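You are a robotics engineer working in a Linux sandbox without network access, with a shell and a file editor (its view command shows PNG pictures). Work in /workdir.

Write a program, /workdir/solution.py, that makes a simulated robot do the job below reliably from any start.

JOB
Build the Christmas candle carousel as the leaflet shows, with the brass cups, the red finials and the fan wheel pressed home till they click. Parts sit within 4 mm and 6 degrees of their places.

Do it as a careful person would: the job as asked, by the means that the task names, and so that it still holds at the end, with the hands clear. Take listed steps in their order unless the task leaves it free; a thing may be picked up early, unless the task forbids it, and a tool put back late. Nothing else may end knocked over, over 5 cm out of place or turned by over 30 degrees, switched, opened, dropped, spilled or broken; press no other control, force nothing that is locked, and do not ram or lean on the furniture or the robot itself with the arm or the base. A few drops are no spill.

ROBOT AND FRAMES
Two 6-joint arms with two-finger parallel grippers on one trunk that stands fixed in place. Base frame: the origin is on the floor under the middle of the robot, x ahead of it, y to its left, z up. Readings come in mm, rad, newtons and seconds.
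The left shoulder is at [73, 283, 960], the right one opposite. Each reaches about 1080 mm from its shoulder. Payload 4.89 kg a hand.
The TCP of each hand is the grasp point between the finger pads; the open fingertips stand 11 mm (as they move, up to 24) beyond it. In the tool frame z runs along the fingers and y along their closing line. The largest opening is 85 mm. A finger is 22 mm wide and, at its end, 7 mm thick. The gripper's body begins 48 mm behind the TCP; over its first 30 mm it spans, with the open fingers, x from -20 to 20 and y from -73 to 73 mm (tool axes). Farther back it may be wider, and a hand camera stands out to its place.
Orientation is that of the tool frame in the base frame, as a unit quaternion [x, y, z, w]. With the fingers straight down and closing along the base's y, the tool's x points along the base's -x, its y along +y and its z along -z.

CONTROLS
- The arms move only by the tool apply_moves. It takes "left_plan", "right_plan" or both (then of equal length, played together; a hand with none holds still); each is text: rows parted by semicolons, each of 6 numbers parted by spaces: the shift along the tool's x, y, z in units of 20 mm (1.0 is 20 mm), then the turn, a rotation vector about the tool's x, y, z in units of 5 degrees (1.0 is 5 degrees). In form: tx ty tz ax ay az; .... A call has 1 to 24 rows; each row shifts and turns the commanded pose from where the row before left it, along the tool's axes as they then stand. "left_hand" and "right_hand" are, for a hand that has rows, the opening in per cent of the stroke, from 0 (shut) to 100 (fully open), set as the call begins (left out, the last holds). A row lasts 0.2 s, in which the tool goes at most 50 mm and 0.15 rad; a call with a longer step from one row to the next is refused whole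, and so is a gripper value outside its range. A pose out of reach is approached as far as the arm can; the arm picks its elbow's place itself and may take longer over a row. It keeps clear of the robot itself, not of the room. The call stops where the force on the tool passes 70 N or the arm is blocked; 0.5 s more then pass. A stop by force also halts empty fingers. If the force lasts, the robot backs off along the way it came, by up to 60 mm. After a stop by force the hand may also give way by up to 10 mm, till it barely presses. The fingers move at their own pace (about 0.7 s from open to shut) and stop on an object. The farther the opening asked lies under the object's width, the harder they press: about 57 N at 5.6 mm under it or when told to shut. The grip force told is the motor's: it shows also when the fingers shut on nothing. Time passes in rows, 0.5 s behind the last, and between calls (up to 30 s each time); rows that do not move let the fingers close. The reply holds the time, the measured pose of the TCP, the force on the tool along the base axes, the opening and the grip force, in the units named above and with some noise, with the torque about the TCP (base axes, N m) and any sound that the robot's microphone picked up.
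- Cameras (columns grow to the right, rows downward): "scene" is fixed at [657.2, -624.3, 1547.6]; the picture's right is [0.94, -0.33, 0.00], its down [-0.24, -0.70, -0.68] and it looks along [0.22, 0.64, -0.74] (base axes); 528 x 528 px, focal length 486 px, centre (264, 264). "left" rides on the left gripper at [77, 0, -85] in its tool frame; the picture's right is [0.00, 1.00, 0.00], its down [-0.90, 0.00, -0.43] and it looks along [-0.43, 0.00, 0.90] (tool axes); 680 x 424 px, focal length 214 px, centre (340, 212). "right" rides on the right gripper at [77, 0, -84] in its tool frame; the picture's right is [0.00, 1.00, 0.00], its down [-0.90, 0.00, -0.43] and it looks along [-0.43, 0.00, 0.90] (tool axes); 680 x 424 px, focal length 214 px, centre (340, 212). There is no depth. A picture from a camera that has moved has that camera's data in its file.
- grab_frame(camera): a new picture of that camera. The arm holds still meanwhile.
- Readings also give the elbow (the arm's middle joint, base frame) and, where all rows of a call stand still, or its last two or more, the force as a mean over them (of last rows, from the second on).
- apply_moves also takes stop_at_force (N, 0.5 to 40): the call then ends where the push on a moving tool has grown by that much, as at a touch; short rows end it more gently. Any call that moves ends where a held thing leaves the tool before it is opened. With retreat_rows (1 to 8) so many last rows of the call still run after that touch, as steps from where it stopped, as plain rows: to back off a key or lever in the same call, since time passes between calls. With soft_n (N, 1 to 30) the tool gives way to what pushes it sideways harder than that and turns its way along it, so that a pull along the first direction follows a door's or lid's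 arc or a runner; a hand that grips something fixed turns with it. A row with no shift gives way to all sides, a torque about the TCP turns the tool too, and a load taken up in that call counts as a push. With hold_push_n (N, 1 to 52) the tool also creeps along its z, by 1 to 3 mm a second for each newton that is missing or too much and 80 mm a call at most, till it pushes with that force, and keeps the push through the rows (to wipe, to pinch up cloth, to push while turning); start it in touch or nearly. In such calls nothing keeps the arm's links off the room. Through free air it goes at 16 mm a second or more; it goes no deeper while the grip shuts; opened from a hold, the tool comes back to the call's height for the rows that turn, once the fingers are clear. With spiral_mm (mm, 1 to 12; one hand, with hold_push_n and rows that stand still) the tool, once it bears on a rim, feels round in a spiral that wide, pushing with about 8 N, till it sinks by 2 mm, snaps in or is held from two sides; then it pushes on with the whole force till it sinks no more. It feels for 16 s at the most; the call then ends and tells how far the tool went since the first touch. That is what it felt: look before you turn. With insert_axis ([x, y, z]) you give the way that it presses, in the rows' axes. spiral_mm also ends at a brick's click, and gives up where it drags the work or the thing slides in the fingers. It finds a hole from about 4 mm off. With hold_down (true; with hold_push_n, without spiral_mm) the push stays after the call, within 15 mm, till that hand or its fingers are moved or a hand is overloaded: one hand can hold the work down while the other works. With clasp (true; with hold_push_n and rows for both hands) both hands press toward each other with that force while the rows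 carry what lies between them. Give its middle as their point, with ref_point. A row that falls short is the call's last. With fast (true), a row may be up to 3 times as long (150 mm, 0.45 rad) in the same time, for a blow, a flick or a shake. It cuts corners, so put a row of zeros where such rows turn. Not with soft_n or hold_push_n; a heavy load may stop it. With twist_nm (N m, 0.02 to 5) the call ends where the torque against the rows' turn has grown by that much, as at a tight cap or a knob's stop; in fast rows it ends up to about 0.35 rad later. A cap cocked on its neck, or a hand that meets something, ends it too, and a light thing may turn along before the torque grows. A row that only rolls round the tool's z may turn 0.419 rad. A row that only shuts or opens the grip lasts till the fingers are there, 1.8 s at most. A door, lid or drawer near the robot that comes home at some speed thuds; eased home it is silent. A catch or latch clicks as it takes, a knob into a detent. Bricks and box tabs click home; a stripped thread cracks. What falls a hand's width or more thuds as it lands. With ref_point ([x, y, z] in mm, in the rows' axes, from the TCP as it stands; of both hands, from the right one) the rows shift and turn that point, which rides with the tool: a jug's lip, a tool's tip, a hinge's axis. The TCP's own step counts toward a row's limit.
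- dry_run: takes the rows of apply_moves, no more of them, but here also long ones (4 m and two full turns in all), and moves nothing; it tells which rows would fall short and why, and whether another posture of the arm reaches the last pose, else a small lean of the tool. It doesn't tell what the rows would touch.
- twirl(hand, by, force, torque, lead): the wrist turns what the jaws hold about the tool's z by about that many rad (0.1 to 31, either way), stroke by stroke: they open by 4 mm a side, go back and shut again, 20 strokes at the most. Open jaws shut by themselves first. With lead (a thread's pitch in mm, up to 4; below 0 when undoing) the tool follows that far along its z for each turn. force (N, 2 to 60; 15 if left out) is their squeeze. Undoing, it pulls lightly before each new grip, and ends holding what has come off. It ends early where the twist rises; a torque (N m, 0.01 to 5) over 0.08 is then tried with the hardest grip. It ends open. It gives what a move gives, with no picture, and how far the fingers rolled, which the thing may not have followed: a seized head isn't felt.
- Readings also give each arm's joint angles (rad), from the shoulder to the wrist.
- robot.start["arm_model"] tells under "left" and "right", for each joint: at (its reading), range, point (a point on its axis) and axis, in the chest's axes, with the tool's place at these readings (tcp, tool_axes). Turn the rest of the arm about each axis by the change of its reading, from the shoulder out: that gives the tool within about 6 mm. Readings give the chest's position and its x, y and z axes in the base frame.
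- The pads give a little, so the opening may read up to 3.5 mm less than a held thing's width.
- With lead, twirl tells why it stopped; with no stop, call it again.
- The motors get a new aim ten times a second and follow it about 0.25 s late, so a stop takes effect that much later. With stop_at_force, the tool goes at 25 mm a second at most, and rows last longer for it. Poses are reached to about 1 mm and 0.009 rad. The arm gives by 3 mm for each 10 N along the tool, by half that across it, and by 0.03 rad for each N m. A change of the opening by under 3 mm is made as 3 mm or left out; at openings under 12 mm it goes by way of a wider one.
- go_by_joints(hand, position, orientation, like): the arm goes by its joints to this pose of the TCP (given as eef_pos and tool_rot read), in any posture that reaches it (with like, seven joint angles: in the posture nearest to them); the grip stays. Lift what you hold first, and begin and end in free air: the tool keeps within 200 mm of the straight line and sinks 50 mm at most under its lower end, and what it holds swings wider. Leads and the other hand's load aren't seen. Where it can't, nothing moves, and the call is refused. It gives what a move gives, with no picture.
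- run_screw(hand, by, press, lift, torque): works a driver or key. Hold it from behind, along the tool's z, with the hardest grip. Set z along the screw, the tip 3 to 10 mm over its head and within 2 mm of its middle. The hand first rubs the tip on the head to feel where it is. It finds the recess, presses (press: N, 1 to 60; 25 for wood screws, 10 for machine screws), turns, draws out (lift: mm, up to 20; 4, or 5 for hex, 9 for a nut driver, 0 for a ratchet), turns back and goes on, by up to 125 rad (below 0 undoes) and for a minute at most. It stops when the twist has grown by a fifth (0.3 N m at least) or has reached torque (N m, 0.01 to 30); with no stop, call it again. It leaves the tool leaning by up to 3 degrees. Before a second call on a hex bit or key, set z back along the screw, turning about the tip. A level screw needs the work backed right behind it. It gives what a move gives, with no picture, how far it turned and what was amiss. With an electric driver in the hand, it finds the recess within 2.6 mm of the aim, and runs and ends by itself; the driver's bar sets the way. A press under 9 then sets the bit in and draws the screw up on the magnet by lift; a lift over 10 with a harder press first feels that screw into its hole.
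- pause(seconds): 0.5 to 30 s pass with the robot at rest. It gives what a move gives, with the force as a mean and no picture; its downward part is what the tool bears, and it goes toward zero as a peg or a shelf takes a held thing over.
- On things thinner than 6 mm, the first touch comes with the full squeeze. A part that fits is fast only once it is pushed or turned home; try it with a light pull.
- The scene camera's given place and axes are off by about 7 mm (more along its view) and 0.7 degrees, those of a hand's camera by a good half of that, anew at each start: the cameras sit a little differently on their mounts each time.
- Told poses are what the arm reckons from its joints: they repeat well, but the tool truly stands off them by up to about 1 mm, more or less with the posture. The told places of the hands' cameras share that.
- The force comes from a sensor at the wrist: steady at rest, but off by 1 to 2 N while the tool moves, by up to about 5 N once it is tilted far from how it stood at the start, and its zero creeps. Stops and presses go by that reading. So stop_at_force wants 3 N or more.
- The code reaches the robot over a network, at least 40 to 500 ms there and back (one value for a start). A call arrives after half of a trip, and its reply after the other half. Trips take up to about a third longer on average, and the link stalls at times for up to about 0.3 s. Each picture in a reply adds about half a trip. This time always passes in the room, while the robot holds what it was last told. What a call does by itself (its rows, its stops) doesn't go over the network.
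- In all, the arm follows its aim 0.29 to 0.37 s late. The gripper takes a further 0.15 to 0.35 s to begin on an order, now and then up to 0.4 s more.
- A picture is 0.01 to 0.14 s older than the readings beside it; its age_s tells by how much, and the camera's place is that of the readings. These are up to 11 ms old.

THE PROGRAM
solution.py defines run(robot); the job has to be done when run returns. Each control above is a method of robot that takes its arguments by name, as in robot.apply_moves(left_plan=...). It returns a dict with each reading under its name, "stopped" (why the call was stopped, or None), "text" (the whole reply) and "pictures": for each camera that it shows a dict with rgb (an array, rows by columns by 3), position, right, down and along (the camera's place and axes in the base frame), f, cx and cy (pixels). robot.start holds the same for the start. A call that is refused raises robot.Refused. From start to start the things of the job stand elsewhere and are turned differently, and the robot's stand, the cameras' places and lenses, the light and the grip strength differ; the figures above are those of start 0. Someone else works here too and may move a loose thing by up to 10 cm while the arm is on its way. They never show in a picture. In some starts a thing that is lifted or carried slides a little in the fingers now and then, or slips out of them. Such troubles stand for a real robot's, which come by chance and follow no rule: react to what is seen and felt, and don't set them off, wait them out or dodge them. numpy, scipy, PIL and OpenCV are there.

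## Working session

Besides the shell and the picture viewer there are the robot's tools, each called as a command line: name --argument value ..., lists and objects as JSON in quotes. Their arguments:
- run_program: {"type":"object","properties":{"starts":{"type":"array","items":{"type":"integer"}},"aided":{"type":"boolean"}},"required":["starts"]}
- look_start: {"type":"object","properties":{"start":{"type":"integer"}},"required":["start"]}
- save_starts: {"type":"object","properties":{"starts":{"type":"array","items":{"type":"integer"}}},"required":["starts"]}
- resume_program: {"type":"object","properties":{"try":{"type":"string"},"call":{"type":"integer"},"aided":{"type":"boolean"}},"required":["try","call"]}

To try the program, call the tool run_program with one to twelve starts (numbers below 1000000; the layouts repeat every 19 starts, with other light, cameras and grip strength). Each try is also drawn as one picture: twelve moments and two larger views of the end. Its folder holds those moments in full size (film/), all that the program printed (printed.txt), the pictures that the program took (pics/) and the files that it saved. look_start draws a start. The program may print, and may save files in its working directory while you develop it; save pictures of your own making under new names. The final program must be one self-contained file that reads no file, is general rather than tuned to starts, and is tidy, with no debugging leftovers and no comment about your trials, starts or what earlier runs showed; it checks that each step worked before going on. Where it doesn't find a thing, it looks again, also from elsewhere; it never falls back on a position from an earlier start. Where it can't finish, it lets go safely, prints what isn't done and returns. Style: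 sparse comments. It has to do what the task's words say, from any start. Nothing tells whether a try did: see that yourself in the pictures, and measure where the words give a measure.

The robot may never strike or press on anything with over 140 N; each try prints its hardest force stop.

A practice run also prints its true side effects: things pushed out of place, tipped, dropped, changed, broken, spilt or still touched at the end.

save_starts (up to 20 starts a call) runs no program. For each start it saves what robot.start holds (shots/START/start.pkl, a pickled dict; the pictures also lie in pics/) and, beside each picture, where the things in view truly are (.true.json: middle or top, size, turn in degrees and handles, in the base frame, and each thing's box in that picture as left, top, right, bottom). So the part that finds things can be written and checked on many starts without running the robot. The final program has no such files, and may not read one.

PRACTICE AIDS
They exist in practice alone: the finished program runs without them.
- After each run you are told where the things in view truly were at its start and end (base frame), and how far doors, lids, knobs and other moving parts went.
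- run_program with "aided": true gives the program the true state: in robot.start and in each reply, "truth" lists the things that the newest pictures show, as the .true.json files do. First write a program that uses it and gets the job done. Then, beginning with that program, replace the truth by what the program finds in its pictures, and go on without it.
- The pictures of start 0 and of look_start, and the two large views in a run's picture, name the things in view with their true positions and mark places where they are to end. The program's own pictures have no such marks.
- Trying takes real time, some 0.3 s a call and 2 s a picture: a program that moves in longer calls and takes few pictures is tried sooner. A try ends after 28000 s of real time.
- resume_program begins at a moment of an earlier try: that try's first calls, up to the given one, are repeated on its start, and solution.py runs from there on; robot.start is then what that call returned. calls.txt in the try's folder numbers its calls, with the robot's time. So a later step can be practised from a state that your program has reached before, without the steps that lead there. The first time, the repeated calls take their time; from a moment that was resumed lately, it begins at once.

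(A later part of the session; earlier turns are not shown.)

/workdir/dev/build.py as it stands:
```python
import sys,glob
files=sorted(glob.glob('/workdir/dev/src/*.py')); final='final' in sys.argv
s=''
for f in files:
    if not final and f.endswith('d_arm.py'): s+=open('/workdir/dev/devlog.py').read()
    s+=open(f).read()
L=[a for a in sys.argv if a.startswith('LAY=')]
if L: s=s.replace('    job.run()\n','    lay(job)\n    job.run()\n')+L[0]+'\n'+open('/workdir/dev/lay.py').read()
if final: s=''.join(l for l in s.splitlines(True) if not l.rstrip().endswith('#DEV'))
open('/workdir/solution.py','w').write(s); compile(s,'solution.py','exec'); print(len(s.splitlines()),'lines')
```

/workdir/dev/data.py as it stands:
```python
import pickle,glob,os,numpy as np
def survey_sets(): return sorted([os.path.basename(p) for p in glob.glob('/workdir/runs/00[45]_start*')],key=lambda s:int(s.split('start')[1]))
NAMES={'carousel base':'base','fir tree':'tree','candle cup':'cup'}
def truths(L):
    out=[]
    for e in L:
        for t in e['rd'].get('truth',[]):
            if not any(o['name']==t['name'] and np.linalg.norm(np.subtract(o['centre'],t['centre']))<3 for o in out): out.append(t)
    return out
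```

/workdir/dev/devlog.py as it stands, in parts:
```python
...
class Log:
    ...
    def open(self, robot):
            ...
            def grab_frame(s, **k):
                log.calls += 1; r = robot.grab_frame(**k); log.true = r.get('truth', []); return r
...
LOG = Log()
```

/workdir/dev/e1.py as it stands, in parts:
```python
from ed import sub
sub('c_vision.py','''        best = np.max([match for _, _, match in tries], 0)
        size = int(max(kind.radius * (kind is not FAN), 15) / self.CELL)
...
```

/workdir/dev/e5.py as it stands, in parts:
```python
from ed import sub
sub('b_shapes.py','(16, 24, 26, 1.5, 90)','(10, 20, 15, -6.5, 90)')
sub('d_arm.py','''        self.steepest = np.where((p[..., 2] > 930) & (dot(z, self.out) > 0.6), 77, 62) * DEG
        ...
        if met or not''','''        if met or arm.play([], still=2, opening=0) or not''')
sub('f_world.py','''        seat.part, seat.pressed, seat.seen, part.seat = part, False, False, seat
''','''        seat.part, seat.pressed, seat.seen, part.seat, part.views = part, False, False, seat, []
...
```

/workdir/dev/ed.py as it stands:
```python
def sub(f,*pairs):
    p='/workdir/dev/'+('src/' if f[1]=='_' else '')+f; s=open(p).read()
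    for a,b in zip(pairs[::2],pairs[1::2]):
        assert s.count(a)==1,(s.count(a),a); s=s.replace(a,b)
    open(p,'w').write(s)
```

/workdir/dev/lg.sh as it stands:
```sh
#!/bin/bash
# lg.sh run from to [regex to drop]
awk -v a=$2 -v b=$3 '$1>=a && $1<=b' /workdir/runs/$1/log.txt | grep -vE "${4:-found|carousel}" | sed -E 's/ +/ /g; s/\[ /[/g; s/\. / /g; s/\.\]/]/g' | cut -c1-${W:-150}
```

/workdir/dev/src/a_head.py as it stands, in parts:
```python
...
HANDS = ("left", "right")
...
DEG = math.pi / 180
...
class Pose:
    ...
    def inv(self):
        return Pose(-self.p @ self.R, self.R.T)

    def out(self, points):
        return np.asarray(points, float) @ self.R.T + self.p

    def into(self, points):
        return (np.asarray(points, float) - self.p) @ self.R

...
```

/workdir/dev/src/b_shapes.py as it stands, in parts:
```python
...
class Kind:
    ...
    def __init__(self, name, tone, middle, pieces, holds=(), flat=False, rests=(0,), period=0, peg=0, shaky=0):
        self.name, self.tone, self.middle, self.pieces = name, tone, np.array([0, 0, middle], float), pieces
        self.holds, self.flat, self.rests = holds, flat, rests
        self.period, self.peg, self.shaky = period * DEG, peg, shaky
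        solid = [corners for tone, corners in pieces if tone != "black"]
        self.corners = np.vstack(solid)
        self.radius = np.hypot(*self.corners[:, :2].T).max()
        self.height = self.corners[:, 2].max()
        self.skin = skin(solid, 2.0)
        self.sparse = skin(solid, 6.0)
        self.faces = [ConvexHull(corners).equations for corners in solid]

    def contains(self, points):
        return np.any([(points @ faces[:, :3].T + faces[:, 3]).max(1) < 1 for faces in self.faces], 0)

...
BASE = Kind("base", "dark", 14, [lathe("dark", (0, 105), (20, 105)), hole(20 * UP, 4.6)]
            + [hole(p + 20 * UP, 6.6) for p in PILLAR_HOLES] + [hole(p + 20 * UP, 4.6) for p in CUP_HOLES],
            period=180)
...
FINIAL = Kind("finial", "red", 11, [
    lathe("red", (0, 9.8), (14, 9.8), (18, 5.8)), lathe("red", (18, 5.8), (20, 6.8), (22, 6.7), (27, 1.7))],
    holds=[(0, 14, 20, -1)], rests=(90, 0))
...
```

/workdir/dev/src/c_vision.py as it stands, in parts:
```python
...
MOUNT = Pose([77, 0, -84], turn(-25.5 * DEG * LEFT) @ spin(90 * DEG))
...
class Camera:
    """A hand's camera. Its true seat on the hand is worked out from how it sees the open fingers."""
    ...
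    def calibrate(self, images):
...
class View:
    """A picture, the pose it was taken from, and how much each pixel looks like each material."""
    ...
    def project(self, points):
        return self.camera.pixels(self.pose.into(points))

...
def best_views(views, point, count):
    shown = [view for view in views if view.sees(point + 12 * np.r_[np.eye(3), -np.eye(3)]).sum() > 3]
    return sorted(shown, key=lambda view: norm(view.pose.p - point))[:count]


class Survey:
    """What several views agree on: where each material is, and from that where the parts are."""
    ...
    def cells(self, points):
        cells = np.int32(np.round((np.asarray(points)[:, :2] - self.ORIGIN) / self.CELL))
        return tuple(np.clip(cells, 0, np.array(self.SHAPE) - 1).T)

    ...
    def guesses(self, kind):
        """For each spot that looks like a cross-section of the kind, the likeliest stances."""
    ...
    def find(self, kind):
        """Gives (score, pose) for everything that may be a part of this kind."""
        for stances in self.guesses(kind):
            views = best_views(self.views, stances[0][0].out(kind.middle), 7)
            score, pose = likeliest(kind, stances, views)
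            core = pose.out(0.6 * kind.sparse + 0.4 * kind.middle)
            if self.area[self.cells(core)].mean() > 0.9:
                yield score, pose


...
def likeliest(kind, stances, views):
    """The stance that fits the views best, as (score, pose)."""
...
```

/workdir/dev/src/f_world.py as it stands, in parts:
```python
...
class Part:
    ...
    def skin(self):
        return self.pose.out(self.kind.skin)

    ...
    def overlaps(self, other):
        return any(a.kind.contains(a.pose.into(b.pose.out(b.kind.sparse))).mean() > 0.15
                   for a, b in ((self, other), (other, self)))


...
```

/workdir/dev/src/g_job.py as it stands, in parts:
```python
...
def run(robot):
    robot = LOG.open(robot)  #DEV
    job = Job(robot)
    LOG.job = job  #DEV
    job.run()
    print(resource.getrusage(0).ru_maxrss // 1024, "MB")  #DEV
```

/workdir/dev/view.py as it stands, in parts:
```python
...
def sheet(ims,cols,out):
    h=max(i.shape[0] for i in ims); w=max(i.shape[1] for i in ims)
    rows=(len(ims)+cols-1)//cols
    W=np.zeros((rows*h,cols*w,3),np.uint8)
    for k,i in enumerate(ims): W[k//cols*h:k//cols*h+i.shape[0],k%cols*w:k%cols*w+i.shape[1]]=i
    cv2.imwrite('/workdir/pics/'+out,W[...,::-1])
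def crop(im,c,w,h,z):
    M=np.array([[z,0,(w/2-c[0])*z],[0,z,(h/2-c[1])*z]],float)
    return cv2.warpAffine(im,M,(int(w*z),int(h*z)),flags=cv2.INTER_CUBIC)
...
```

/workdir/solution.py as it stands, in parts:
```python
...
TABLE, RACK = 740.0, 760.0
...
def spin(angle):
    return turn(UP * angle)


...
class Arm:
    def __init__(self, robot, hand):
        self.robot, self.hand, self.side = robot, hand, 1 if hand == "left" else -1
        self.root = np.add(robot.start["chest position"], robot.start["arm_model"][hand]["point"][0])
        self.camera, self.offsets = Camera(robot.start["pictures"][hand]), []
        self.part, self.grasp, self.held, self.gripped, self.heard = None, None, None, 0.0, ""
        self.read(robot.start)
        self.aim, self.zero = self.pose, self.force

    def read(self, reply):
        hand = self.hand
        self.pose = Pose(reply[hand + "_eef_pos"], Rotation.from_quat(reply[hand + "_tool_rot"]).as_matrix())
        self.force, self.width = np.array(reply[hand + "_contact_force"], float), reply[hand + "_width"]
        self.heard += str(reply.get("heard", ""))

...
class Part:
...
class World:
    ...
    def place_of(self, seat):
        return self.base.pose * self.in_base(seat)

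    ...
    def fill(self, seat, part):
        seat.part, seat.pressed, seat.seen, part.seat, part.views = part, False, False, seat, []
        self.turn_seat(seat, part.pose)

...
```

View /workdir/runs/024_start116/film.png

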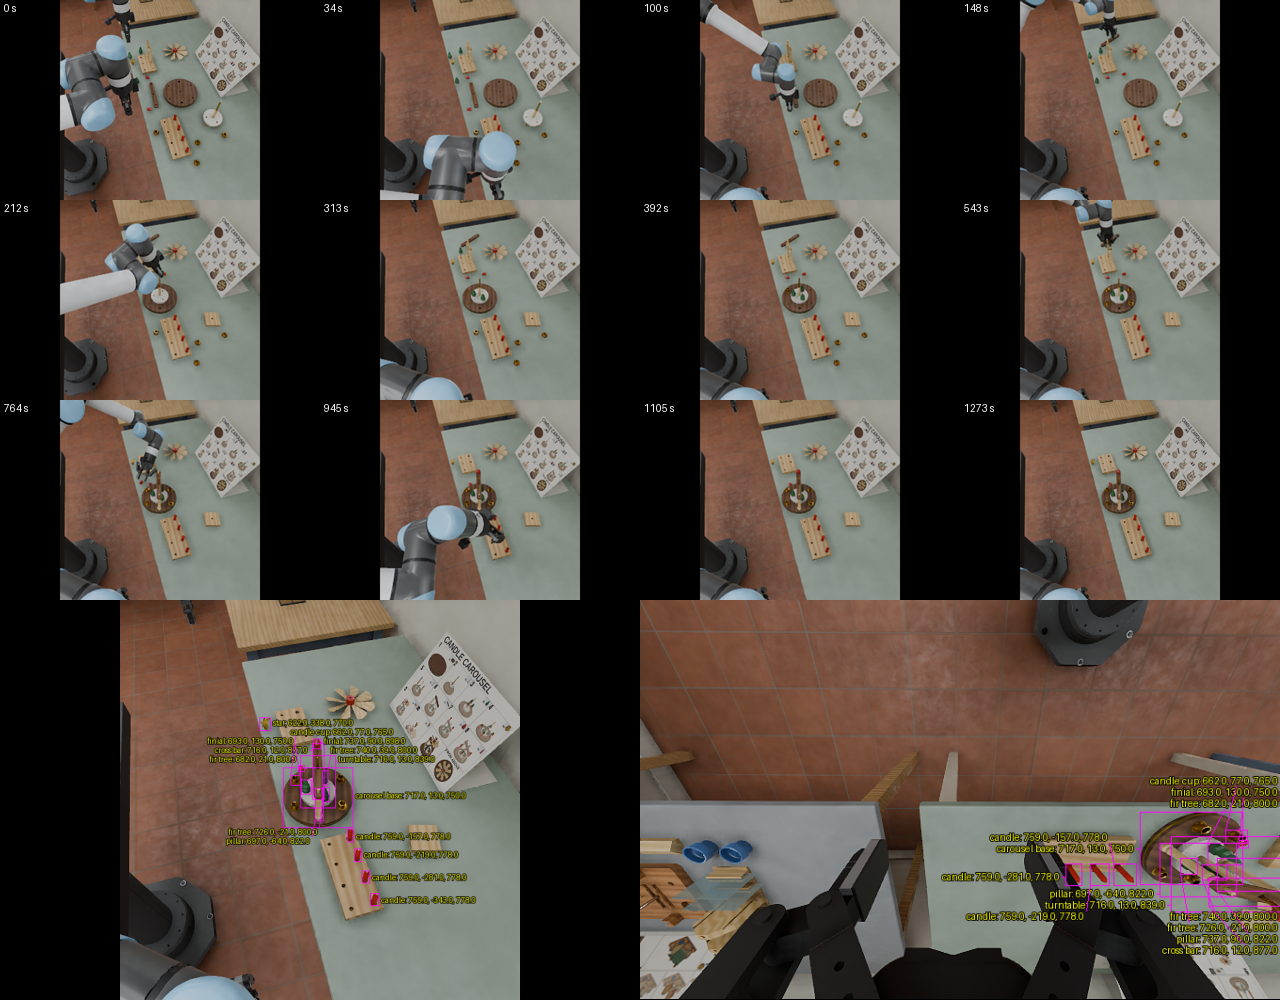

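```bash
cd /workdir/dev; head -c 900 dv.py; echo; cat ../runs/024_start116/pics/692_right.json | head -c 600; echo; cat > re.py.tmp <<'E'
E
rm re.py.tmp; cat > raw.py <<'E'
from dv import *
import json
def files(run): return sorted([f for f in glob.glob(f'/workdir/runs/{run}/pics/*.png') if not os.path.basename(f).startswith('000')],key=lambda f:int(os.path.basename(f).split('_')[0]))
def load(f):
    j=json.load(open(f[:-4]+'.json')); j=j.get('camera',j) if isinstance(j.get('camera'),dict) else j
    j['rgb']=cv2.imread(f)[...,::-1].copy(); j['hand']='left' if 'left' in os.path.basename(f) else 'right'
    u,_,vt=np.linalg.svd(np.c_[j['right'],j['down'],j['along']]); j['tool']=Pose(j['position'],u@vt)*MOUNT.inv(); return j
def cams(run):
    P=[load(f) for f in files(run)[:14]]; C={}
    for h in HANDS:
        Q=[p for p in P if p['hand']==h]; C[h]=Camera(Q[0]); C[h].calibrate([q['rgb'] for q in Q])
    for p in P: View(p['rgb'],C[p['hand']],p['tool'],85)
    return C
def views(fs,C): return [View(p['rgb'],C[p['hand']],p['tool'],85) for p in map(load,fs)]
E
python3 - <<'E'
from raw import *
run='024_start116'; F=files(run); print(len(F))
for i,f in enumerate(F[60:105],60):
    p=load(f); print(i,os.path.basename(f)[:-4],np.round(p['tool'].p).astype(int),end=' | ')
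E
```

```text
import time,sys,pickle,os,glob
for f in sorted(glob.glob('/workdir/dev/src/*.py'))+['/workdir/dev/devlog.py']: exec(compile(open(f).read(),f,'exec'))
from data import *; from view import *
np.set_printoptions(precision=1,suppress=True,linewidth=170)
KINDS={k.name:k for k in STOCK}
def told(p):
    u,_,vt=np.linalg.svd(np.c_[p['right'],p['down'],p['along']]); return Pose(p['position'],u@vt)
def views_of(L,sel=lambda e:True):
    V=[]
    for h in HANDS:
        E=[e for e in L if e['cam']==h]
        cam=Camera(E[0]['pic']); cam.calibrate([e['pic']['rgb'] for e in E if e['last'][h+'_width']>84])
        off=np.median([(told(e['pic'])*MOUNT.inv()).p-e['last'][h+'_eef_pos'] for e in E],0)
        for e in E:
            if sel(e): v=View(e['pic']['rgb'],cam,(told(e['pic'])*MOUNT.inv()).moved(-off),e['last'][h+'_width']); v.e=e; V.append(v)
    return V
def draw(view,things,z=1,col=(255,0,25
{"position": [590.4, -387.3, 1024.4], "right": [-0.419, 0.908, -0.0039], "down": [0.4426, 0.2079, 0.8723], "along": [0.7928, 0.3638, -0.4889], "f": 213.7, "cx": 340.0, "cy": 212.0, "age_s": 0.041}
197
60 307_left [742 374 888] | 61 314_left [702 -66 896] | 62 321_left [697 -67 937] | 63 324_left [744 314 942] | 64 327_left [744 314 887] | 65 333_left [737  88 897] | 66 341_left [737  89 937] | 67 343_left [799 558 800] | 68 345_left [800 558 781] | 69 353_left [719  12 982] | 70 360_left [715  12 924] | 71 365_left [791 188 808] | 72 367_left [791 188 789] | 73 375_left [624 463 998] | 74 377_left [810 452 999] | 75 379_left [ 840  483 1000] | 76 381_left [837 237 999] | 77 384_left [732 134 999] | 78 386_left [635 152 998] | 79 388_left [676 269 999] | 80 392_right [ 624 -499 1000] | 81 394_right [ 776 -434 1000] | 82 396_right [ 841 -437 1001] | 83 398_right [ 847 -153 1001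] | 84 400_right [ 737 -156 1000] | 85 402_right [ 643 -183 1000] | 86 404_right [ 680 -296 1001] | 87 410_left [689 190 807] | 88 412_left [688 190 786] | 89 417_left [641 163 792] | 90 422_left [640 162 801] | 91 425_left [652 171 806] | 92 427_left [651 170 786] | 93 435_left [776 182 793] | 94 440_left [775 181 811] | 95 443_left [796 176 814] | 96 445_left [794 177 794] | 97 451_left [739  89 947] | 98 461_left [739  89 953] | 99 464_left [616 503 999] | 100 466_left [812 441 998] | 101 468_left [ 882  496 1000] | 102 470_left [869 247 998] | 103 472_left [723 216 998] | 104 474_left [637 177 998] | 
```

```bash
cd /workdir/dev; python3 - <<'E'
from raw import *
run='024_start116'; F=files(run); C=cams(run); ims=[]
for i in (55,71,72,77,78,87,88,89,90,97,98,103,104,105,117,118):
    v=views([F[i]],C)[0]; c=np.array([700,150,755.]); u=v.project(c[None])[0]
    ims.append(lab(crop(np.uint8(v.rgb),u,180,140,2),os.path.basename(F[i])[:-4]))
sheet(ims,4,'a.png')
V=views(F[-14:],C); S=Survey(V)
for st in S.guesses(FINIAL):
    c=st[0][0].out(FINIAL.middle); bv=best_views(V,c,7); s,p=likeliest(FINIAL,st,bv); print(c,len(st),round(s,2),p.out(FINIAL.middle),round(p.tilt/DEG))
E
```

```text
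[941.  379.  769.9] 10 0.36 [948.4 378.7 768.8] 90
[695.  124.  749.9] 10 0.74 [694.2 126.2 749.3] 90
[ 761. -155.  771.] 10 0.36 [ 761.2 -152.6  769.3] 89
[ 761. -344.  771.] 10 0.28 [ 763.6 -343.2  771. ] 91
[ 761. -281.  771.] 10 0.38 [ 760.6 -280.6  774.7] 0
[ 761. -218.  771.] 10 0.38 [ 760.8 -217.6  773.1] 0
[749.   -8.  749.9] 8 0.12 [745.   -8.8 750. ] 90
[914.  757.  769.9] 8 0.2 [926.6 745.2 749.7] 90
```

View /workdir/pics/a.png

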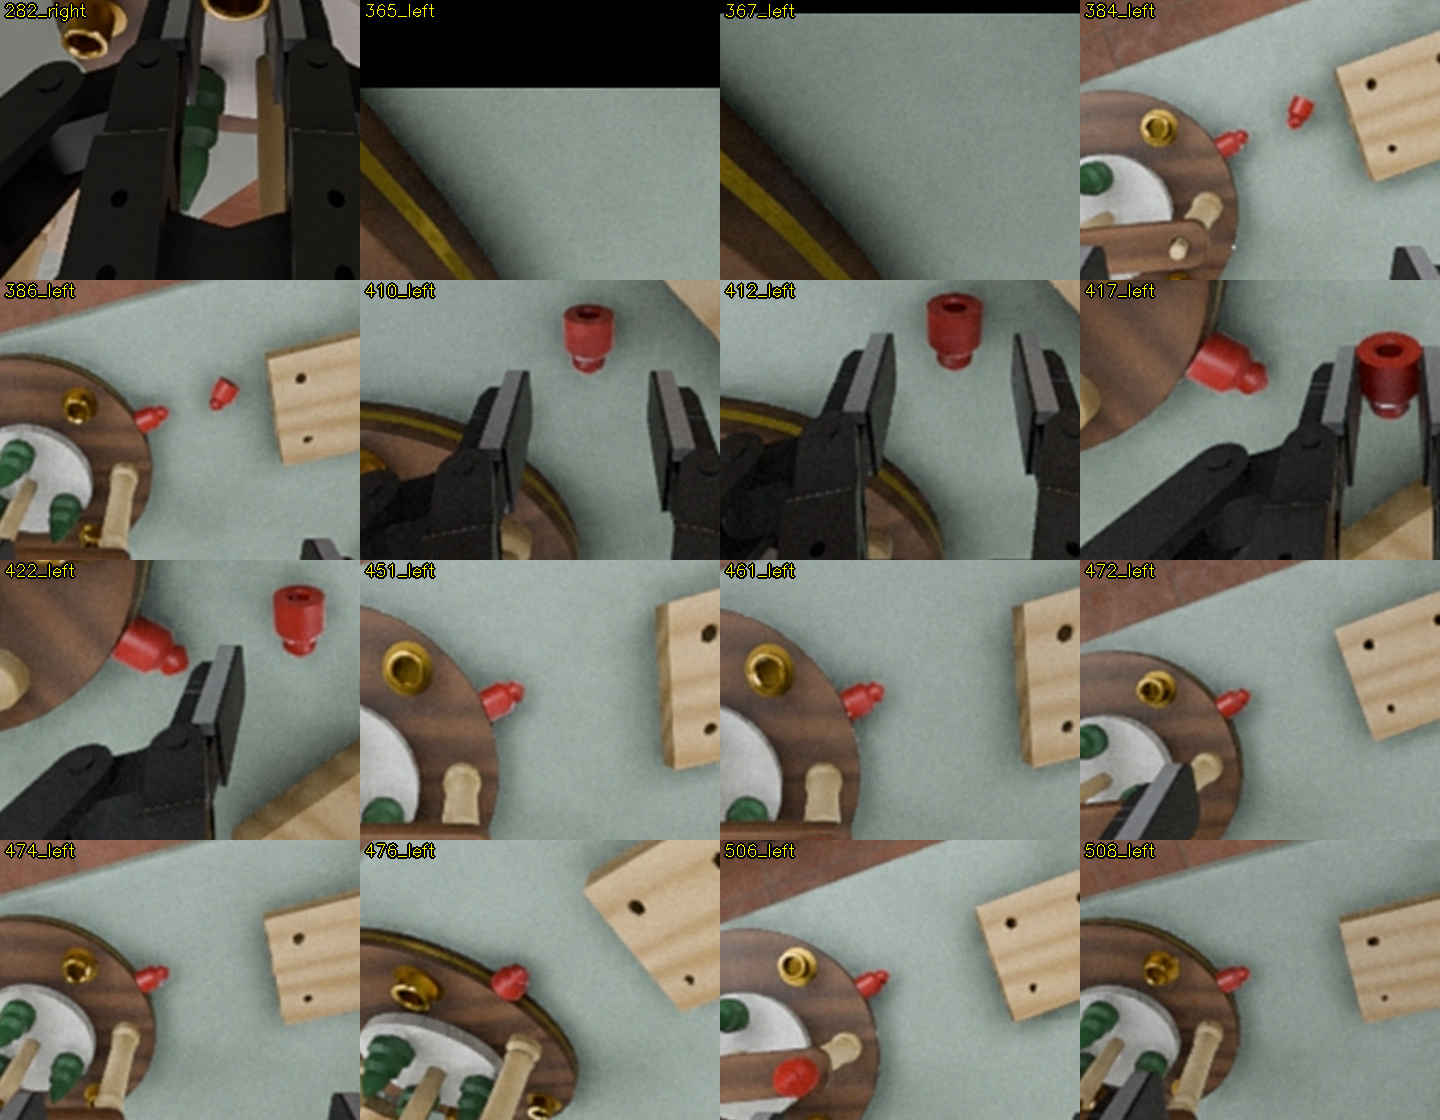

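```bash
cd /workdir/dev; python3 - <<'E'
from raw import *
run='024_start116'; F=files(run); C=cams(run)
V=views(F[-14:],C); S=Survey(V)
s,p=max(S.find(FINIAL),key=lambda e:e[0]); b=Pose([716.6,12.8,740])
for k in (1,0.8,0.6): print(k,BASE.contains(b.into(p.out(k*FINIAL.sparse+(1-k)*FINIAL.middle))).mean())
ims=[]
for i in (64,66,69,70,71,72,76,77):
    v=views([F[i]],C)[0]; ims.append(lab(cv2.resize(np.uint8(v.rgb),None,fx=.53,fy=.53,interpolation=cv2.INTER_AREA),os.path.basename(F[i])[:-4]))
sheet(ims,4,'a.png')
E
```

```text
1 0.29577464788732394
0.8 0.0
0.6 0.0
```

View /workdir/pics/a.png

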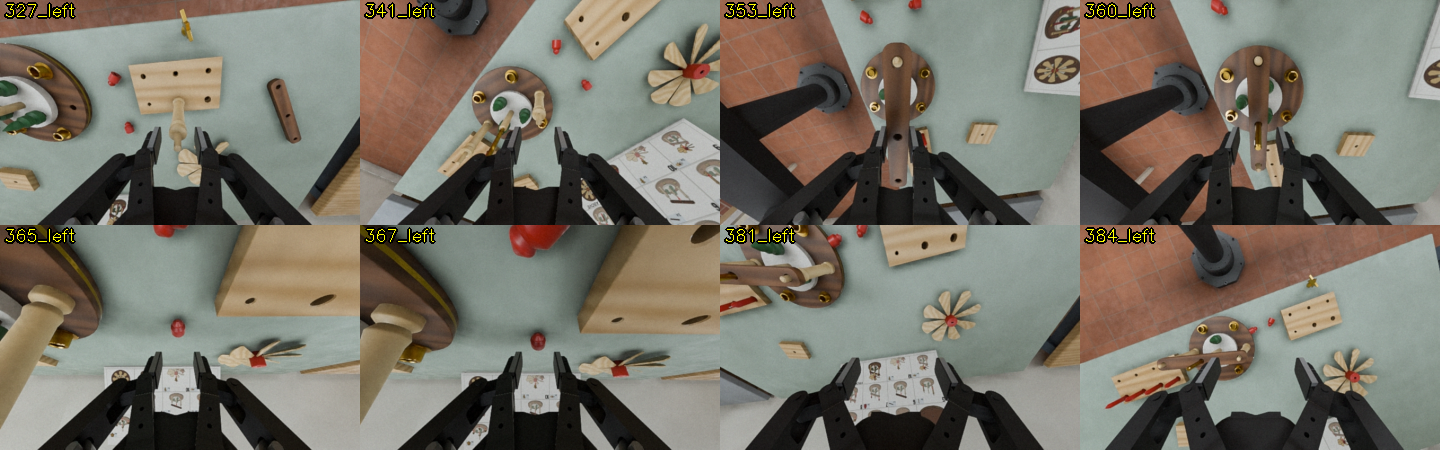

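```bash
cd /workdir/dev; python3 - <<'E'
from ed import sub
sub('f_world.py','''        return any(a.kind.contains(a.pose.into(b.pose.out(b.kind.sparse))).mean() > 0.15
                   for a, b in ((self, other), (other, self)))
''','''        """Whether the two take up the same room, rather than only touch."""
        def share(a, b, points):
            return a.kind.contains(a.pose.into(b.pose.out(points))).mean()

        return any(share(a, b, b.kind.sparse) > 0.15 and share(a, b, b.kind.core) > 0.03
                   for a, b in ((self, other), (other, self)))
''')
sub('b_shapes.py','''        self.sparse = skin(solid, 6.0)
''','''        self.sparse = skin(solid, 6.0)
        self.core = 0.6 * self.sparse + 0.4 * self.middle
''')
sub('c_vision.py','''            core = pose.out(0.6 * kind.sparse + 0.4 * kind.middle)
            if self.area[self.cells(core)].mean() > 0.9:
''','''            if self.area[self.cells(pose.out(kind.core))].mean() > 0.9:
''')
E
python3 build.py; cat tumble.py | head -60; cat fake.py | head -70
```

```text
1947 lines
from fake import *
CASES=[(CUP,180),(CUP,105),(CUP,48),(TREE,101),(TREE,52),(PILLAR,91),(CANDLE,90),(CANDLE,0),(STAR,97),(FINIAL,90),(TURNTABLE,108),(TURNTABLE,18),(BAR,0),(FAN,0)]
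FAILS=[]
def case(k,kind,tilt,seed):
    rng=np.random.default_rng(seed); run=[r for r in survey_sets() if int(r[-2:])%19==k][0]
    LOG.file=open('/workdir/dev/cache/t_%d_%s_%d_%d.txt'%(k,kind.name[:4],tilt,seed),'w'); LOG.move=lambda *a:None
    w=world_of(run); r=Robot(); j=Fake(r); r.job=j; j.world=w; j.rounds=1; j.n=0
    try:
        while j.site is None: j.step()
    except Trouble: return 'base'
    for s in w.seats:
        if s.kind is kind: break
        if not w.loose(s.kind): return 'lack'
        p=w.loose(s.kind)[0]; w.survey.bare[w.survey.cells(p.middle+skin([box((-20,20),(-20,20),(0,1))],1))]=1; p.pose=w.place_of(s); w.fill(s,p); s.pressed=True; p.racked=False
    P=w.loose(kind); part=P[rng.integers(len(P))]
    S=[s for s in w.seats if s.kind is kind]; rng.shuffle(S)
    for p,s in zip([p for p in P if p is not part],S): p.pose=w.place_of(s); w.fill(s,p); s.pressed=True; p.racked=False
    g=w.ground(part)
    for _ in range(500):
        pose=kind.resting(part.middle+level(rng.uniform(0,7))*rng.uniform(20,110),tilt,rng.uniform(0,7)); pts=pose.out(kind.skin)
        if g.gaps(pts+UP,0)[0]>0 and w.survey.table[w.survey.cells(pts)].mean()>0.95: break
    else: return 'noroom'
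    part.pose=pose; part.racked=False; j.n=0
    try:
        while not all(s.done for s in S) and j.n<10: j.step()
    except Trouble as t:
        g=w.ground(part); im=cv2.applyColorMap(np.uint8(np.clip(g.maps[0].reshape(g.shape)*3.,0,255)),cv2.COLORMAP_VIRIDIS)
        im.reshape(-1,3)[g.index(part.pose.out(kind.skin))]=(255,0,0); i,jj=np.int32((part.middle[:2]-g.origin)/2)
        FAILS.append(lab(cv2.resize(np.pad(im,((70,70),(70,70),(0,0)))[i:i+140,jj:jj+140][::-1,::-1].copy(),None,fx=2,fy=2),'%s %d %d,%d'%(kind.name,k,*part.middle[:2])))
        return 'X(%d,%d)'%tuple(pose.p[:2])
    return str(j.n)+'b'*(r.bad>0)
if __name__=='__main__':
    for c in eval(sys.argv[1]):
        kind,tilt=CASES[c]; print(kind.name,tilt,' '.join('%d:%s'%(k,case(k,kind,tilt,k+int(sys.argv[3]))) for k in eval(sys.argv[2])),flush=True)
    if FAILS: sheet(FAILS,5,'t%s.png'%sys.argv[3])
from dv import *
class Robot:
    def __init__(s):
        s.start=pickle.load(open('/workdir/shots/0/start.pkl','rb')); s.r={k:v for k,v in s.start.items()}; s.r['t']=0; s.bad=0
        s.P={h:Pose(s.r[h+'_eef_pos'],Rotation.from_quat(s.r[h+'_tool_rot']).as_matrix()) for h in HANDS}
    def apply_moves(s,**k):
        for a in s.job.arms:
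            h=a.hand
            if h+'_plan' in k:
                for row in k[h+'_plan'].split(';'):
                    v=np.array(row.split(),float); assert norm(v[:3])*20<50 and norm(v[3:])*5*DEG<.15
                    s.P[h]=s.P[h]*Pose(v[:3]*20,turn(v[3:]*5*DEG)); s.r['t']+=.2
                    q=Posture(a,s.P[h].p,s.P[h].R)
                    if q.span>812 or q.forward<200 or abs(q.roll)>3.03: s.bad+=1; LOG.say('BAD',s.P[h].p,q.span,q.forward,q.roll)
                s.r[h+'_eef_pos']=s.P[h].p; s.r[h+'_tool_rot']=Rotation.from_matrix(s.P[h].R).as_quat(); s.r['t']+=.9; LOG.t=s.r['t']
        return s.r
class Fake(Job):
    def check_hold(s,arm): pass
    def look_round(s):
        if s.rounds and not all(x.done for x in s.world.seats): raise KeyError('stuck')
        if not s.rounds:
            w=s.world; w.take_stock(s.views)
        s.rounds+=1; s.world.stale=False
    def look(s,arm): return None
    def pick(s,arm,part,grasp,tool,o):
        s.make_way(arm); s.travel(arm,arm.in_reach(tool.moved(50*UP))); s.move(arm,[tool]); s.n+=1
        arm.part,arm.grasp,arm.held=part,grasp,tool.inv()*part.pose; return True
    def set_down(s,arm,tool,o):
        s.travel(arm,arm.in_reach(tool.moved(25*UP))); s.move(arm,[tool]); p=tool*arm.held; arm.part.pose=p.moved((TABLE-p.out(arm.part.kind.corners)[:,2].min())*UP); s.let_go(arm,o)
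    def insert(s,arm,seat,tool,o):
        s.travel(arm,arm.in_reach(tool.moved((seat.depth+26)*UP))); s.move(arm,[tool]); arm.part.pose=tool*arm.held; s.world.fill(seat,arm.part); seat.pressed=arm.grasp.lean<PRESS_LEAN; s.let_go(arm,o)
    def press(s,arm,seat,zero): seat.pressed=True; LOG.say('again',seat.kind.name,arm.hand,round(arm.grasp.lean/DEG))
def world_of(run):
    f='/workdir/dev/cache/%s.pkl'%run
    if not os.path.exists(f):
        L=load(run); V=views_of(L); w=World(); w.take_stock(V); S=w.survey
        os.makedirs('/workdir/dev/cache',exist_ok=True)
        pickle.dump(dict(parts=[(p.kind.name,p.pose.p,p.pose.R) for p in w.parts],racks=w.racks,fixed=w.fixed,bare=S.bare,table=S.table),open(f,'wb'))
    d=pickle.load(open(f,'rb')); w=World(); w.parts=[Part(KINDS[n],Pose(p,R)) for n,p,R in d['parts']]; w.base=[p for p in w.parts if p.kind is BASE][0]
    w.racks,w.fixed=d['racks'],d['fixed']; w.survey=Survey.__new__(Survey); w.survey.bare,w.survey.table=d['bare'],d['table']; w.stale=False
    w.locate_carousel=lambda v:None; w.sits=lambda *a:True
    return w
if __name__=='__main__':
    for k in map(int,sys.argv[1:]):
        run=[r for r in survey_sets() if int(r[-2:])%19==k][0]
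        LOG.file=open('/workdir/dev/cache_%d.txt'%k,'w'); LOG.move=lambda *a:None
        w=world_of(run); r=Robot(); j=Fake(r); r.job=j; j.world=w; j.rounds=1; j.n=0; t0=time.time()
        try: j.run(); msg=''
        except KeyError as e: msg='STUCK'
        print(k,msg,'parts',len(w.parts),'carries',j.n,'bad',r.bad,'sim %.0f'%r.r['t'],'cpu %.0f'%(time.time()-t0),flush=True)
```

run_program --starts '[116]' --aided true

```text
start 116: the program ran to its end; ended at 1208 s after 594 calls; force stops 0; side effects: none; picture: runs/025_start116/film.png
truly, at the start (base frame, mm): carousel base middle [854.0, 15.0, 750.0], turned -104.0 degrees; turntable middle [961.0, -209.0, 837.0], turned -106.0 degrees; fir tree middle [699.0, 435.0, 772.0], turned -175.0 degrees; fir tree middle [615.0, 165.0, 772.0], turned -92.0 degrees; fir tree middle [614.0, 405.0, 772.0], turned -154.0 degrees; pillar middle [743.0, 375.0, 821.0], turned -90.0 degrees; pillar middle [743.0, 315.0, 821.0], turned -90.0 degrees; cross bar middle [692.0, 48.0, 747.0], turned -94.0 degrees; candle middle [759.0, -157.0, 778.0], turned -90.0 degrees; candle middle [759.0, -219.0, 778.0], turned -90.0 degrees; candle middle [759.0, -281.0, 778.0], turned -90.0 degrees; candle middle [759.0, -343.0, 778.0], turned -90.0 degrees; star middle [622.0, 338.0, 770.0], turned -162.0 degrees; finial middle [639.0, -49.0, 750.0], turned 172.0 degrees; finial middle [690.0, 189.0, 750.0], turned -44.0 degrees; candle cup middle [640.0, -202.0, 754.0], turned 45.0 degrees
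truly, at the end (base frame, mm): carousel base middle [716.0, 11.0, 750.0], turned -104.0 degrees; turntable middle [716.0, 11.0, 839.0], turned -103.0 degrees; fir tree middle [740.0, 37.0, 800.0], turned 134.0 degrees; fir tree middle [726.0, -23.0, 800.0], turned -43.0 degrees; fir tree middle [682.0, 19.0, 800.0], turned -149.0 degrees; pillar middle [697.0, -67.0, 821.0], turned -180.0 degrees; pillar middle [736.0, 88.0, 821.0], turned -138.0 degrees; cross bar middle [716.0, 11.0, 877.0], turned -104.0 degrees; candle middle [661.0, 74.0, 799.0], turned -88.0 degrees; candle middle [771.0, -53.0, 799.0], turned -119.0 degrees; candle middle [637.0, -19.0, 799.0], turned -94.0 degrees; candle middle [794.0, 40.0, 799.0], turned -100.0 degrees; star middle [716.0, 11.0, 970.0], turned 75.0 degrees; finial middle [736.0, 88.0, 898.0], turned 85.0 degrees; finial middle [697.0, -67.0, 898.0], turned 161.0 degrees; candle cup middle [795.0, 40.0, 765.0], turned 79.0 degrees
73 TROUBLE the base is not where it was
The carousel is built.
756 MB
```

```bash
cd /workdir/runs/024_start116; n=$(grep grab_frame calls.txt | sed -n 72p | cut -d' ' -f1); awk -v n=$n '$1>=n-1 && $1<=n+11' calls.txt; grep grab_frame calls.txt | sed -n '99p;100p'; cd /workdir/dev; ./lg.sh 025_start116 0 600 'found|carousel|hole' | grep -E "finial" | cut -c1-165 | head -40
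```

```text
321 646.9 s apply_moves
322 647.1 s grab_frame
323 648.9 s apply_moves
324 649.0 s grab_frame
325 651.0 s apply_moves
326 652.8 s apply_moves
327 654.4 s apply_moves
328 655.9 s apply_moves
329 658.7 s apply_moves
330 660.4 s apply_moves
331 664.0 s apply_moves
332 664.2 s grab_frame
333 666.7 s apply_moves
414 815.4 s grab_frame
417 821.2 s grab_frame
32 27 target [720 12 740] [855.1 14.8 740 ] ['cross bar', 'finial']
32 29 PLAN finial t90 left lean 90 c1.0 [643 -50 769] t0 r-20 s638 38 -> spot t90 [804 187 769] t0 r-7 s670 38
37 29 refit finial 0.76 0.84 [639.4 -49.5 749.6] 90 moved [-0.2 0.3 -0.3] | true [639 -49 750] y172 t90
39 30 refit finial 0.75 0.82 [639.4 -49.5 749.4] 90 moved [-0.1 0 -0.6] | true [639 -49 750] y172 t90
41 30 picked finial left lean 90 w 19.9 err [0.4 0 0.5]
45 30 held finial 0.000 [0 0 0.5] 0 at [800.6 186.7 775.9] | true [800 187 776] y-164 t90
48 30 down finial [0 0 0]
51 30 refit finial 0.85 0.85 [800.2 189.1 749.2] 90 moved [0.4 1.8 -0.7] | true [800 189 750] y90 t90
351 85 cost finial [[11, 11], [14, 14]]
351 85 PLAN finial t90 left lean 59 c2.2 [792 188 770] t31 r-9 s552 38 -> spot t0 [850 158 764] t59 r-55 s749 38
355 85 refit finial 0.73 0.83 [800.2 188.9 750.1] 90 moved [-0.1 0.2 0.1] | true [800 189 750] y90 t90
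357 85 refit finial 0.75 0.79 [800.2 188.9 750 ] 89 moved [0.1 -0.1 -0.1] | true [800 189 750] y90 t90
359 85 picked finial left lean 59 w 19.7 err [-0.4 0 -0.1]
364 85 held finial 0.000 [0.5 0 0.5] 0 at [844.4 138.9 780.5] | true [845 138 782] y85 t1
368 86 down finial [0 0 -0.1]
371 86 refit finial 0.75 0.75 [844.8 138.5 752.8] 0 moved [-0.7 -0.7 -0.8] | true [845 139 753] y85 t0
371 89 cost finial [[4, 4], [14, 14]]
371 89 PLAN finial t0 left lean 0 c1.3 [847 138 769] t0 r3 s725 38 -> SEAT [737 86 913] t0 r-2 s672 38
374 89 refit finial 0.78 0.82 [845 138.6 753.3] 0 moved [0.2 0.1 -0.2] | true [845 139 753] y85 t0
376 89 refit finial 0.83 0.85 [845.1 138.6 753.3] 0 moved [0.1 -0 -0.3] | true [845 139 753] y85 t0
378 89 picked finial left lean 0 w 19.7 err [0.4 0 0.6]
382 89 held finial 0.002 [-0.5 0 1 ] 0 at [735.6 86.2 933.3] | true [736 86 933] y86 t1
387 89 touch finial [0.9 -0.1 1.4] F [-0.4 -0.1 1.1]
389 89 pressed finial 'snap' F [-1.1 0.4 23.8] high -0.4
394 89 sits finial 0.81 [-0.5 0.1 -0.8] 0.5 | true [736 88 898] y85 t0
394 92 cost finial [[14]]
394 92 PLAN finial t91 left lean 90 c1.0 [688 191 769] t1 r37 s561 38 -> spot t90 [643 165 769] t0 r-56 s525 38
396 93 refit finial 0.73 0.8 [689.9 188.5 749.3] 90 moved [-0.8 -0.4 -0.7] | true [690 189 750] y-44 t90
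398 93 refit finial 0.76 0.83 [690 188.4 748.8] 90 moved [0.1 -0 -1.1] | true [690 189 750] y-44 t90
400 93 picked finial left lean 90 w 19.9 err [0.4 -0 0.2]
403 93 held finial 0.000 [0.5 0 0 ] 0 at [645 168.4 775 ] | true [645 167 775] y-45 t90
406 93 down finial [0 0 0.1]
409 93 refit finial 0.84 0.84 [647.3 166.1 749 ] 90 moved [1.8 -1.4 -0.9] | true [647 165 750] y-44 t90
409 95 cost finial [[11]]
409 95 PLAN finial t90 left lean 38 c2.0 [655 174 767] t52 r-31 s652 38 -> spot t0 [637 182 768] t38 r5 s383 38
412 95 refit finial 0.81 0.82 [646.8 165.7 750 ] 90 moved [-0.5 -0.4 0.1] | true [647 165 750] y-44 t90
414 95 refit finial 0.81 0.83 [646.6 165.7 750 ] 90 moved [-0.2 -0 0.1] | true [647 165 750] y-44 t90
416 95 picked finial left lean 38 w 19.7 err [0.8 -0 -0.5]
421 95 held finial 0.005 [-1 0 1] 0 at [652.3 178.2 781.9] | true [653 178 782] y176 t1
423 95 down finial [0 0 0.7]
```

save_starts --starts '[116]'

```text
shots/116: start.pkl, pics/000_scene.true.json, pics/000_right.true.json, pics/000_left.true.json
```

```bash
cd /workdir/dev; cat > mid.py <<'E'
# mid.py START filled x y yaw ttyaw : dev build that begins with a partly built carousel (for resume_program)
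import sys,pickle,subprocess,numpy as np
start,filled,x,y,yaw,tt=map(float,sys.argv[1:7])
subprocess.run(['python3','build.py']); S=pickle.load(open('/workdir/shots/%d/start.pkl'%start,'rb'))
extra={'chest position':list(map(float,S['chest position'])),'arm_model':{h:{'point':np.array(S['arm_model'][h]['point']).tolist()} for h in('left','right')}}
s=open('/workdir/solution.py').read()
s=s.replace('    robot = LOG.open(robot)  #DEV\n','''    print(robot.start.get("text","")[:420]); print([(t["centre"],t["tilt"]) for t in robot.start.get("truth",[]) if t["name"]=="finial"])
    st = {**%r, **robot.start, "pictures": {h: robot.grab_frame(camera=h)["pictures"][h] for h in HANDS}}
    robot = LOG.open(robot); type(robot).start = st
'''%extra)
s=s.replace('    job.run()\n','''    w = job.world; w.base = Part(BASE, Pose([%f, %f, TABLE], spin(%f * DEG))); w.parts = [w.base]; job.site = w.base.pose.p
    for k, seat in enumerate(w.seats[:%d]):
        p = Part(seat.kind, w.place_of(seat) if k else Pose(w.place_of(seat).p, spin(%f * DEG))); w.parts.append(p); w.fill(seat, p); seat.pressed = seat.seen = True
    job.run()
'''%(x,y,yaw,filled,tt))
open('/workdir/solution.py','w').write(s)
E
sleep 5; python3 mid.py 116 11 717 13 -104 -41.5; tail -14 ../solution.py | cut -c1-150
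```

```text
1947 lines
        print("Not done: %s. Last setback: %s." % (missing, why) if missing else "The carousel is built.")


def run(robot):
    print(robot.start.get("text","")[:420]); print([(t["centre"],t["tilt"]) for t in robot.start.get("truth",[]) if t["name"]=="finial"])
    st = {**{'chest position': [0.1, -0.1, 959.9], 'arm_model': {'left': {'point': [[60.0, 420.0, 0.0], [59.9, 282.0, 0.0], [59.9, 282.0, 0.0], [135.6
    robot = LOG.open(robot); type(robot).start = st
    job = Job(robot)
    LOG.job = job  #DEV
    w = job.world; w.base = Part(BASE, Pose([717.000000, 13.000000, TABLE], spin(-104.000000 * DEG))); w.parts = [w.base]; job.site = w.base.pose.p
    for k, seat in enumerate(w.seats[:11]):
        p = Part(seat.kind, w.place_of(seat) if k else Pose(w.place_of(seat).p, spin(-41.500000 * DEG))); w.parts.append(p); w.fill(seat, p); seat.pre
    job.run()
    print(resource.getrusage(0).ru_maxrss // 1024, "MB")  #DEV
```

resume_program --try "024_start116" --call 327 --aided true

```text
start 116: the program ran to its end; ended at 1239 s after 305 calls; force stops 0; side effects: none; picture: runs/027_start116/film.png
truly, at the start (base frame, mm): carousel base middle [854.0, 15.0, 750.0], turned -104.0 degrees; turntable middle [961.0, -209.0, 837.0], turned -106.0 degrees; fir tree middle [699.0, 435.0, 772.0], turned -175.0 degrees; fir tree middle [615.0, 165.0, 772.0], turned -92.0 degrees; fir tree middle [614.0, 405.0, 772.0], turned -154.0 degrees; pillar middle [743.0, 375.0, 821.0], turned -90.0 degrees; pillar middle [743.0, 315.0, 821.0], turned -90.0 degrees; cross bar middle [692.0, 48.0, 747.0], turned -94.0 degrees; candle middle [759.0, -157.0, 778.0], turned -90.0 degrees; candle middle [759.0, -219.0, 778.0],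 turned -90.0 degrees; candle middle [759.0, -281.0, 778.0], turned -90.0 degrees; candle middle [759.0, -343.0, 778.0], turned -90.0 degrees; star middle [622.0, 338.0, 770.0], turned -162.0 degrees; finial middle [639.0, -49.0, 750.0], turned 172.0 degrees; finial middle [690.0, 189.0, 750.0], turned -44.0 degrees; candle cup middle [640.0, -202.0, 754.0], turned 45.0 degrees
truly, at the end (base frame, mm): carousel base middle [717.0, 13.0, 750.0], turned -104.0 degrees; turntable middle [716.0, 13.0, 839.0], turned -104.0 degrees; fir tree middle [741.0, 39.0, 800.0], turned 113.0 degrees; fir tree middle [726.0, -21.0, 800.0], turned -30.0 degrees; fir tree middle [683.0, 21.0, 800.0], turned -163.0 degrees; pillar middle [697.0, -64.0, 821.0], turned 166.0 degrees; pillar middle [737.0, 91.0, 821.0], turned -129.0 degrees; cross bar middle [716.0, 13.0, 877.0], turned -105.0 degrees; candle middle [661.0, 77.0, 799.0], turned -80.0 degrees; candle middle [638.0, -16.0, 799.0], turned -100.0 degrees; candle middle [771.0, -50.0, 799.0], turned -99.0 degrees; candle middle [795.0, 43.0, 799.0], turned -101.0 degrees; star middle [716.0, 13.0, 970.0], turned 75.0 degrees; finial middle [697.0, -64.0, 898.0], turned 29.0 degrees; finial middle [737.0, 91.0, 898.0], turned -8.0 degrees; candle cup middle [662.0, 77.0, 765.0], turned 42.0 degrees
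t: 654.4
left_eef_pos: [791.0, 189.0, 794.9]
left_tool_rot: [0.0, 0.953, -0.002, 0.302]
left_contact_force: [-0.7, -0.1, 0.2]
left_torque: [-0.01, -0.04, 0.01]
left_width: 19.7
left_finger_force: 51.3
left_joint angles: [0.159, 0.812, 0.0, 1.703, 3.122, 1.66, 0.131]
left_elbow: [363.0, 364.1, 1252.9]
right_eef_pos: [469.1, -559.1, 1059.2]
right_tool_rot: [0.0, 1.0, 0.0, 0.002]
right_contact_force: [-0.4, 0.0, -0.3]
r
[([799.0, 189.0, 774.0], 90), ([690.0, 189.0, 750.0], 90)]
1 TROUBLE stopped in row 7 (left hand): the held thing left the tool; the commanded pose is now the measured one
The carousel is built.
696 MB
```

resume_program --try "024_start116" --call 332 --aided true

```text
start 116: the program ran to its end; ended at 1167 s after 270 calls; force stops 0; side effects: none; picture: runs/028_start116/film.png
truly, at the start (base frame, mm): carousel base middle [854.0, 15.0, 750.0], turned -104.0 degrees; turntable middle [961.0, -209.0, 837.0], turned -106.0 degrees; fir tree middle [699.0, 435.0, 772.0], turned -175.0 degrees; fir tree middle [615.0, 165.0, 772.0], turned -92.0 degrees; fir tree middle [614.0, 405.0, 772.0], turned -154.0 degrees; pillar middle [743.0, 375.0, 821.0], turned -90.0 degrees; pillar middle [743.0, 315.0, 821.0], turned -90.0 degrees; cross bar middle [692.0, 48.0, 747.0], turned -94.0 degrees; candle middle [759.0, -157.0, 778.0], turned -90.0 degrees; candle middle [759.0, -219.0, 778.0], turned -90.0 degrees; candle middle [759.0, -281.0, 778.0], turned -90.0 degrees; candle middle [759.0, -343.0, 778.0], turned -90.0 degrees; star middle [622.0, 338.0, 770.0], turned -162.0 degrees; finial middle [639.0, -49.0, 750.0], turned 172.0 degrees; finial middle [690.0, 189.0, 750.0], turned -44.0 degrees; candle cup middle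 [640.0, -202.0, 754.0], turned 45.0 degrees
truly, at the end (base frame, mm): carousel base middle [717.0, 13.0, 750.0], turned -104.0 degrees; turntable middle [716.0, 13.0, 839.0], turned -103.0 degrees; fir tree middle [740.0, 39.0, 800.0], turned 114.0 degrees; fir tree middle [726.0, -21.0, 800.0], turned -29.0 degrees; fir tree middle [682.0, 21.0, 800.0], turned -162.0 degrees; pillar middle [697.0, -65.0, 821.0], turned 166.0 degrees; pillar middle [737.0, 91.0, 821.0], turned -129.0 degrees; cross bar middle [716.0, 13.0, 877.0], turned -104.0 degrees; candle middle [662.0, 77.0, 799.0], turned -78.0 degrees; candle middle [771.0, -51.0, 799.0], turned -109.0 degrees; candle middle [795.0, 43.0, 799.0], turned -92.0 degrees; candle middle [638.0, -17.0, 799.0], turned -92.0 degrees; star middle [716.0, 13.0, 970.0], turned 76.0 degrees; finial middle [697.0, -65.0, 898.0], turned 145.0 degrees; finial middle [737.0, 91.0, 898.0], turned -142.0 degrees; candle cup middle [662.0, 77.0, 765.0], turned 42.0 degrees
taken
[([690.0, 189.0, 750.0], 90)]
The carousel is built.
701 MB
```

```bash
cd /workdir/dev; grep -E "finial" ../runs/028_start116/log.txt | grep -E "found|PLAN|picked|pressed" | sed -E 's/ +/ /g; s/\[ /[/g; s/\. / /g; s/\.\]/]/g' | cut -c1-150 | head -14
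```

```text
30 9 found finial 0.74 [690.4 188.7 749.9] 91 | true [690 189 750] y-44 t90
30 9 found finial 0.7 [1063.4 313.8 750 ] 89 | true [1063 314 750] y126 t90
30 12 PLAN finial t89 left lean 38 c2.0 [1054 307 767] t51 r-29 s793 29 -> spot t0 [808 199 768] t38 r-51 s726 38
39 13 picked finial left lean 38 w 19.9 err [-0.4 0 0 ]
48 15 PLAN finial t0 left lean 0 c1.3 [802 184 769] t0 r6 s669 38 -> SEAT [699 -66 913] t0 r2 s718 38
55 15 picked finial left lean 0 w 19.9 err [0.1 -0 0.5]
63 15 pressed finial 'snap' F [-0.4 1 23.7] high -0.4
68 17 PLAN finial t91 left lean 90 c1.0 [688 191 769] t1 r36 s561 38 -> spot t90 [640 165 769] t0 r-56 s522 38
75 17 picked finial left lean 90 w 19.7 err [-0.1 0 0.2]
83 19 PLAN finial t90 left lean 38 c2.0 [657 170 767] t52 r-31 s652 38 -> spot t0 [631 176 768] t38 r5 s380 38
90 19 picked finial left lean 38 w 19.7 err [0.4 0 0.9]
100 19 PLAN finial t0 left lean 0 c1.3 [651 171 769] t0 r0 s529 38 -> SEAT [738 89 913] t0 r-2 s671 38
107 19 picked finial left lean 0 w 19.7 err [0.2 0 0.2]
115 19 pressed finial 'snap' F [-0.8 -0.1 7.4] high -0.1
```

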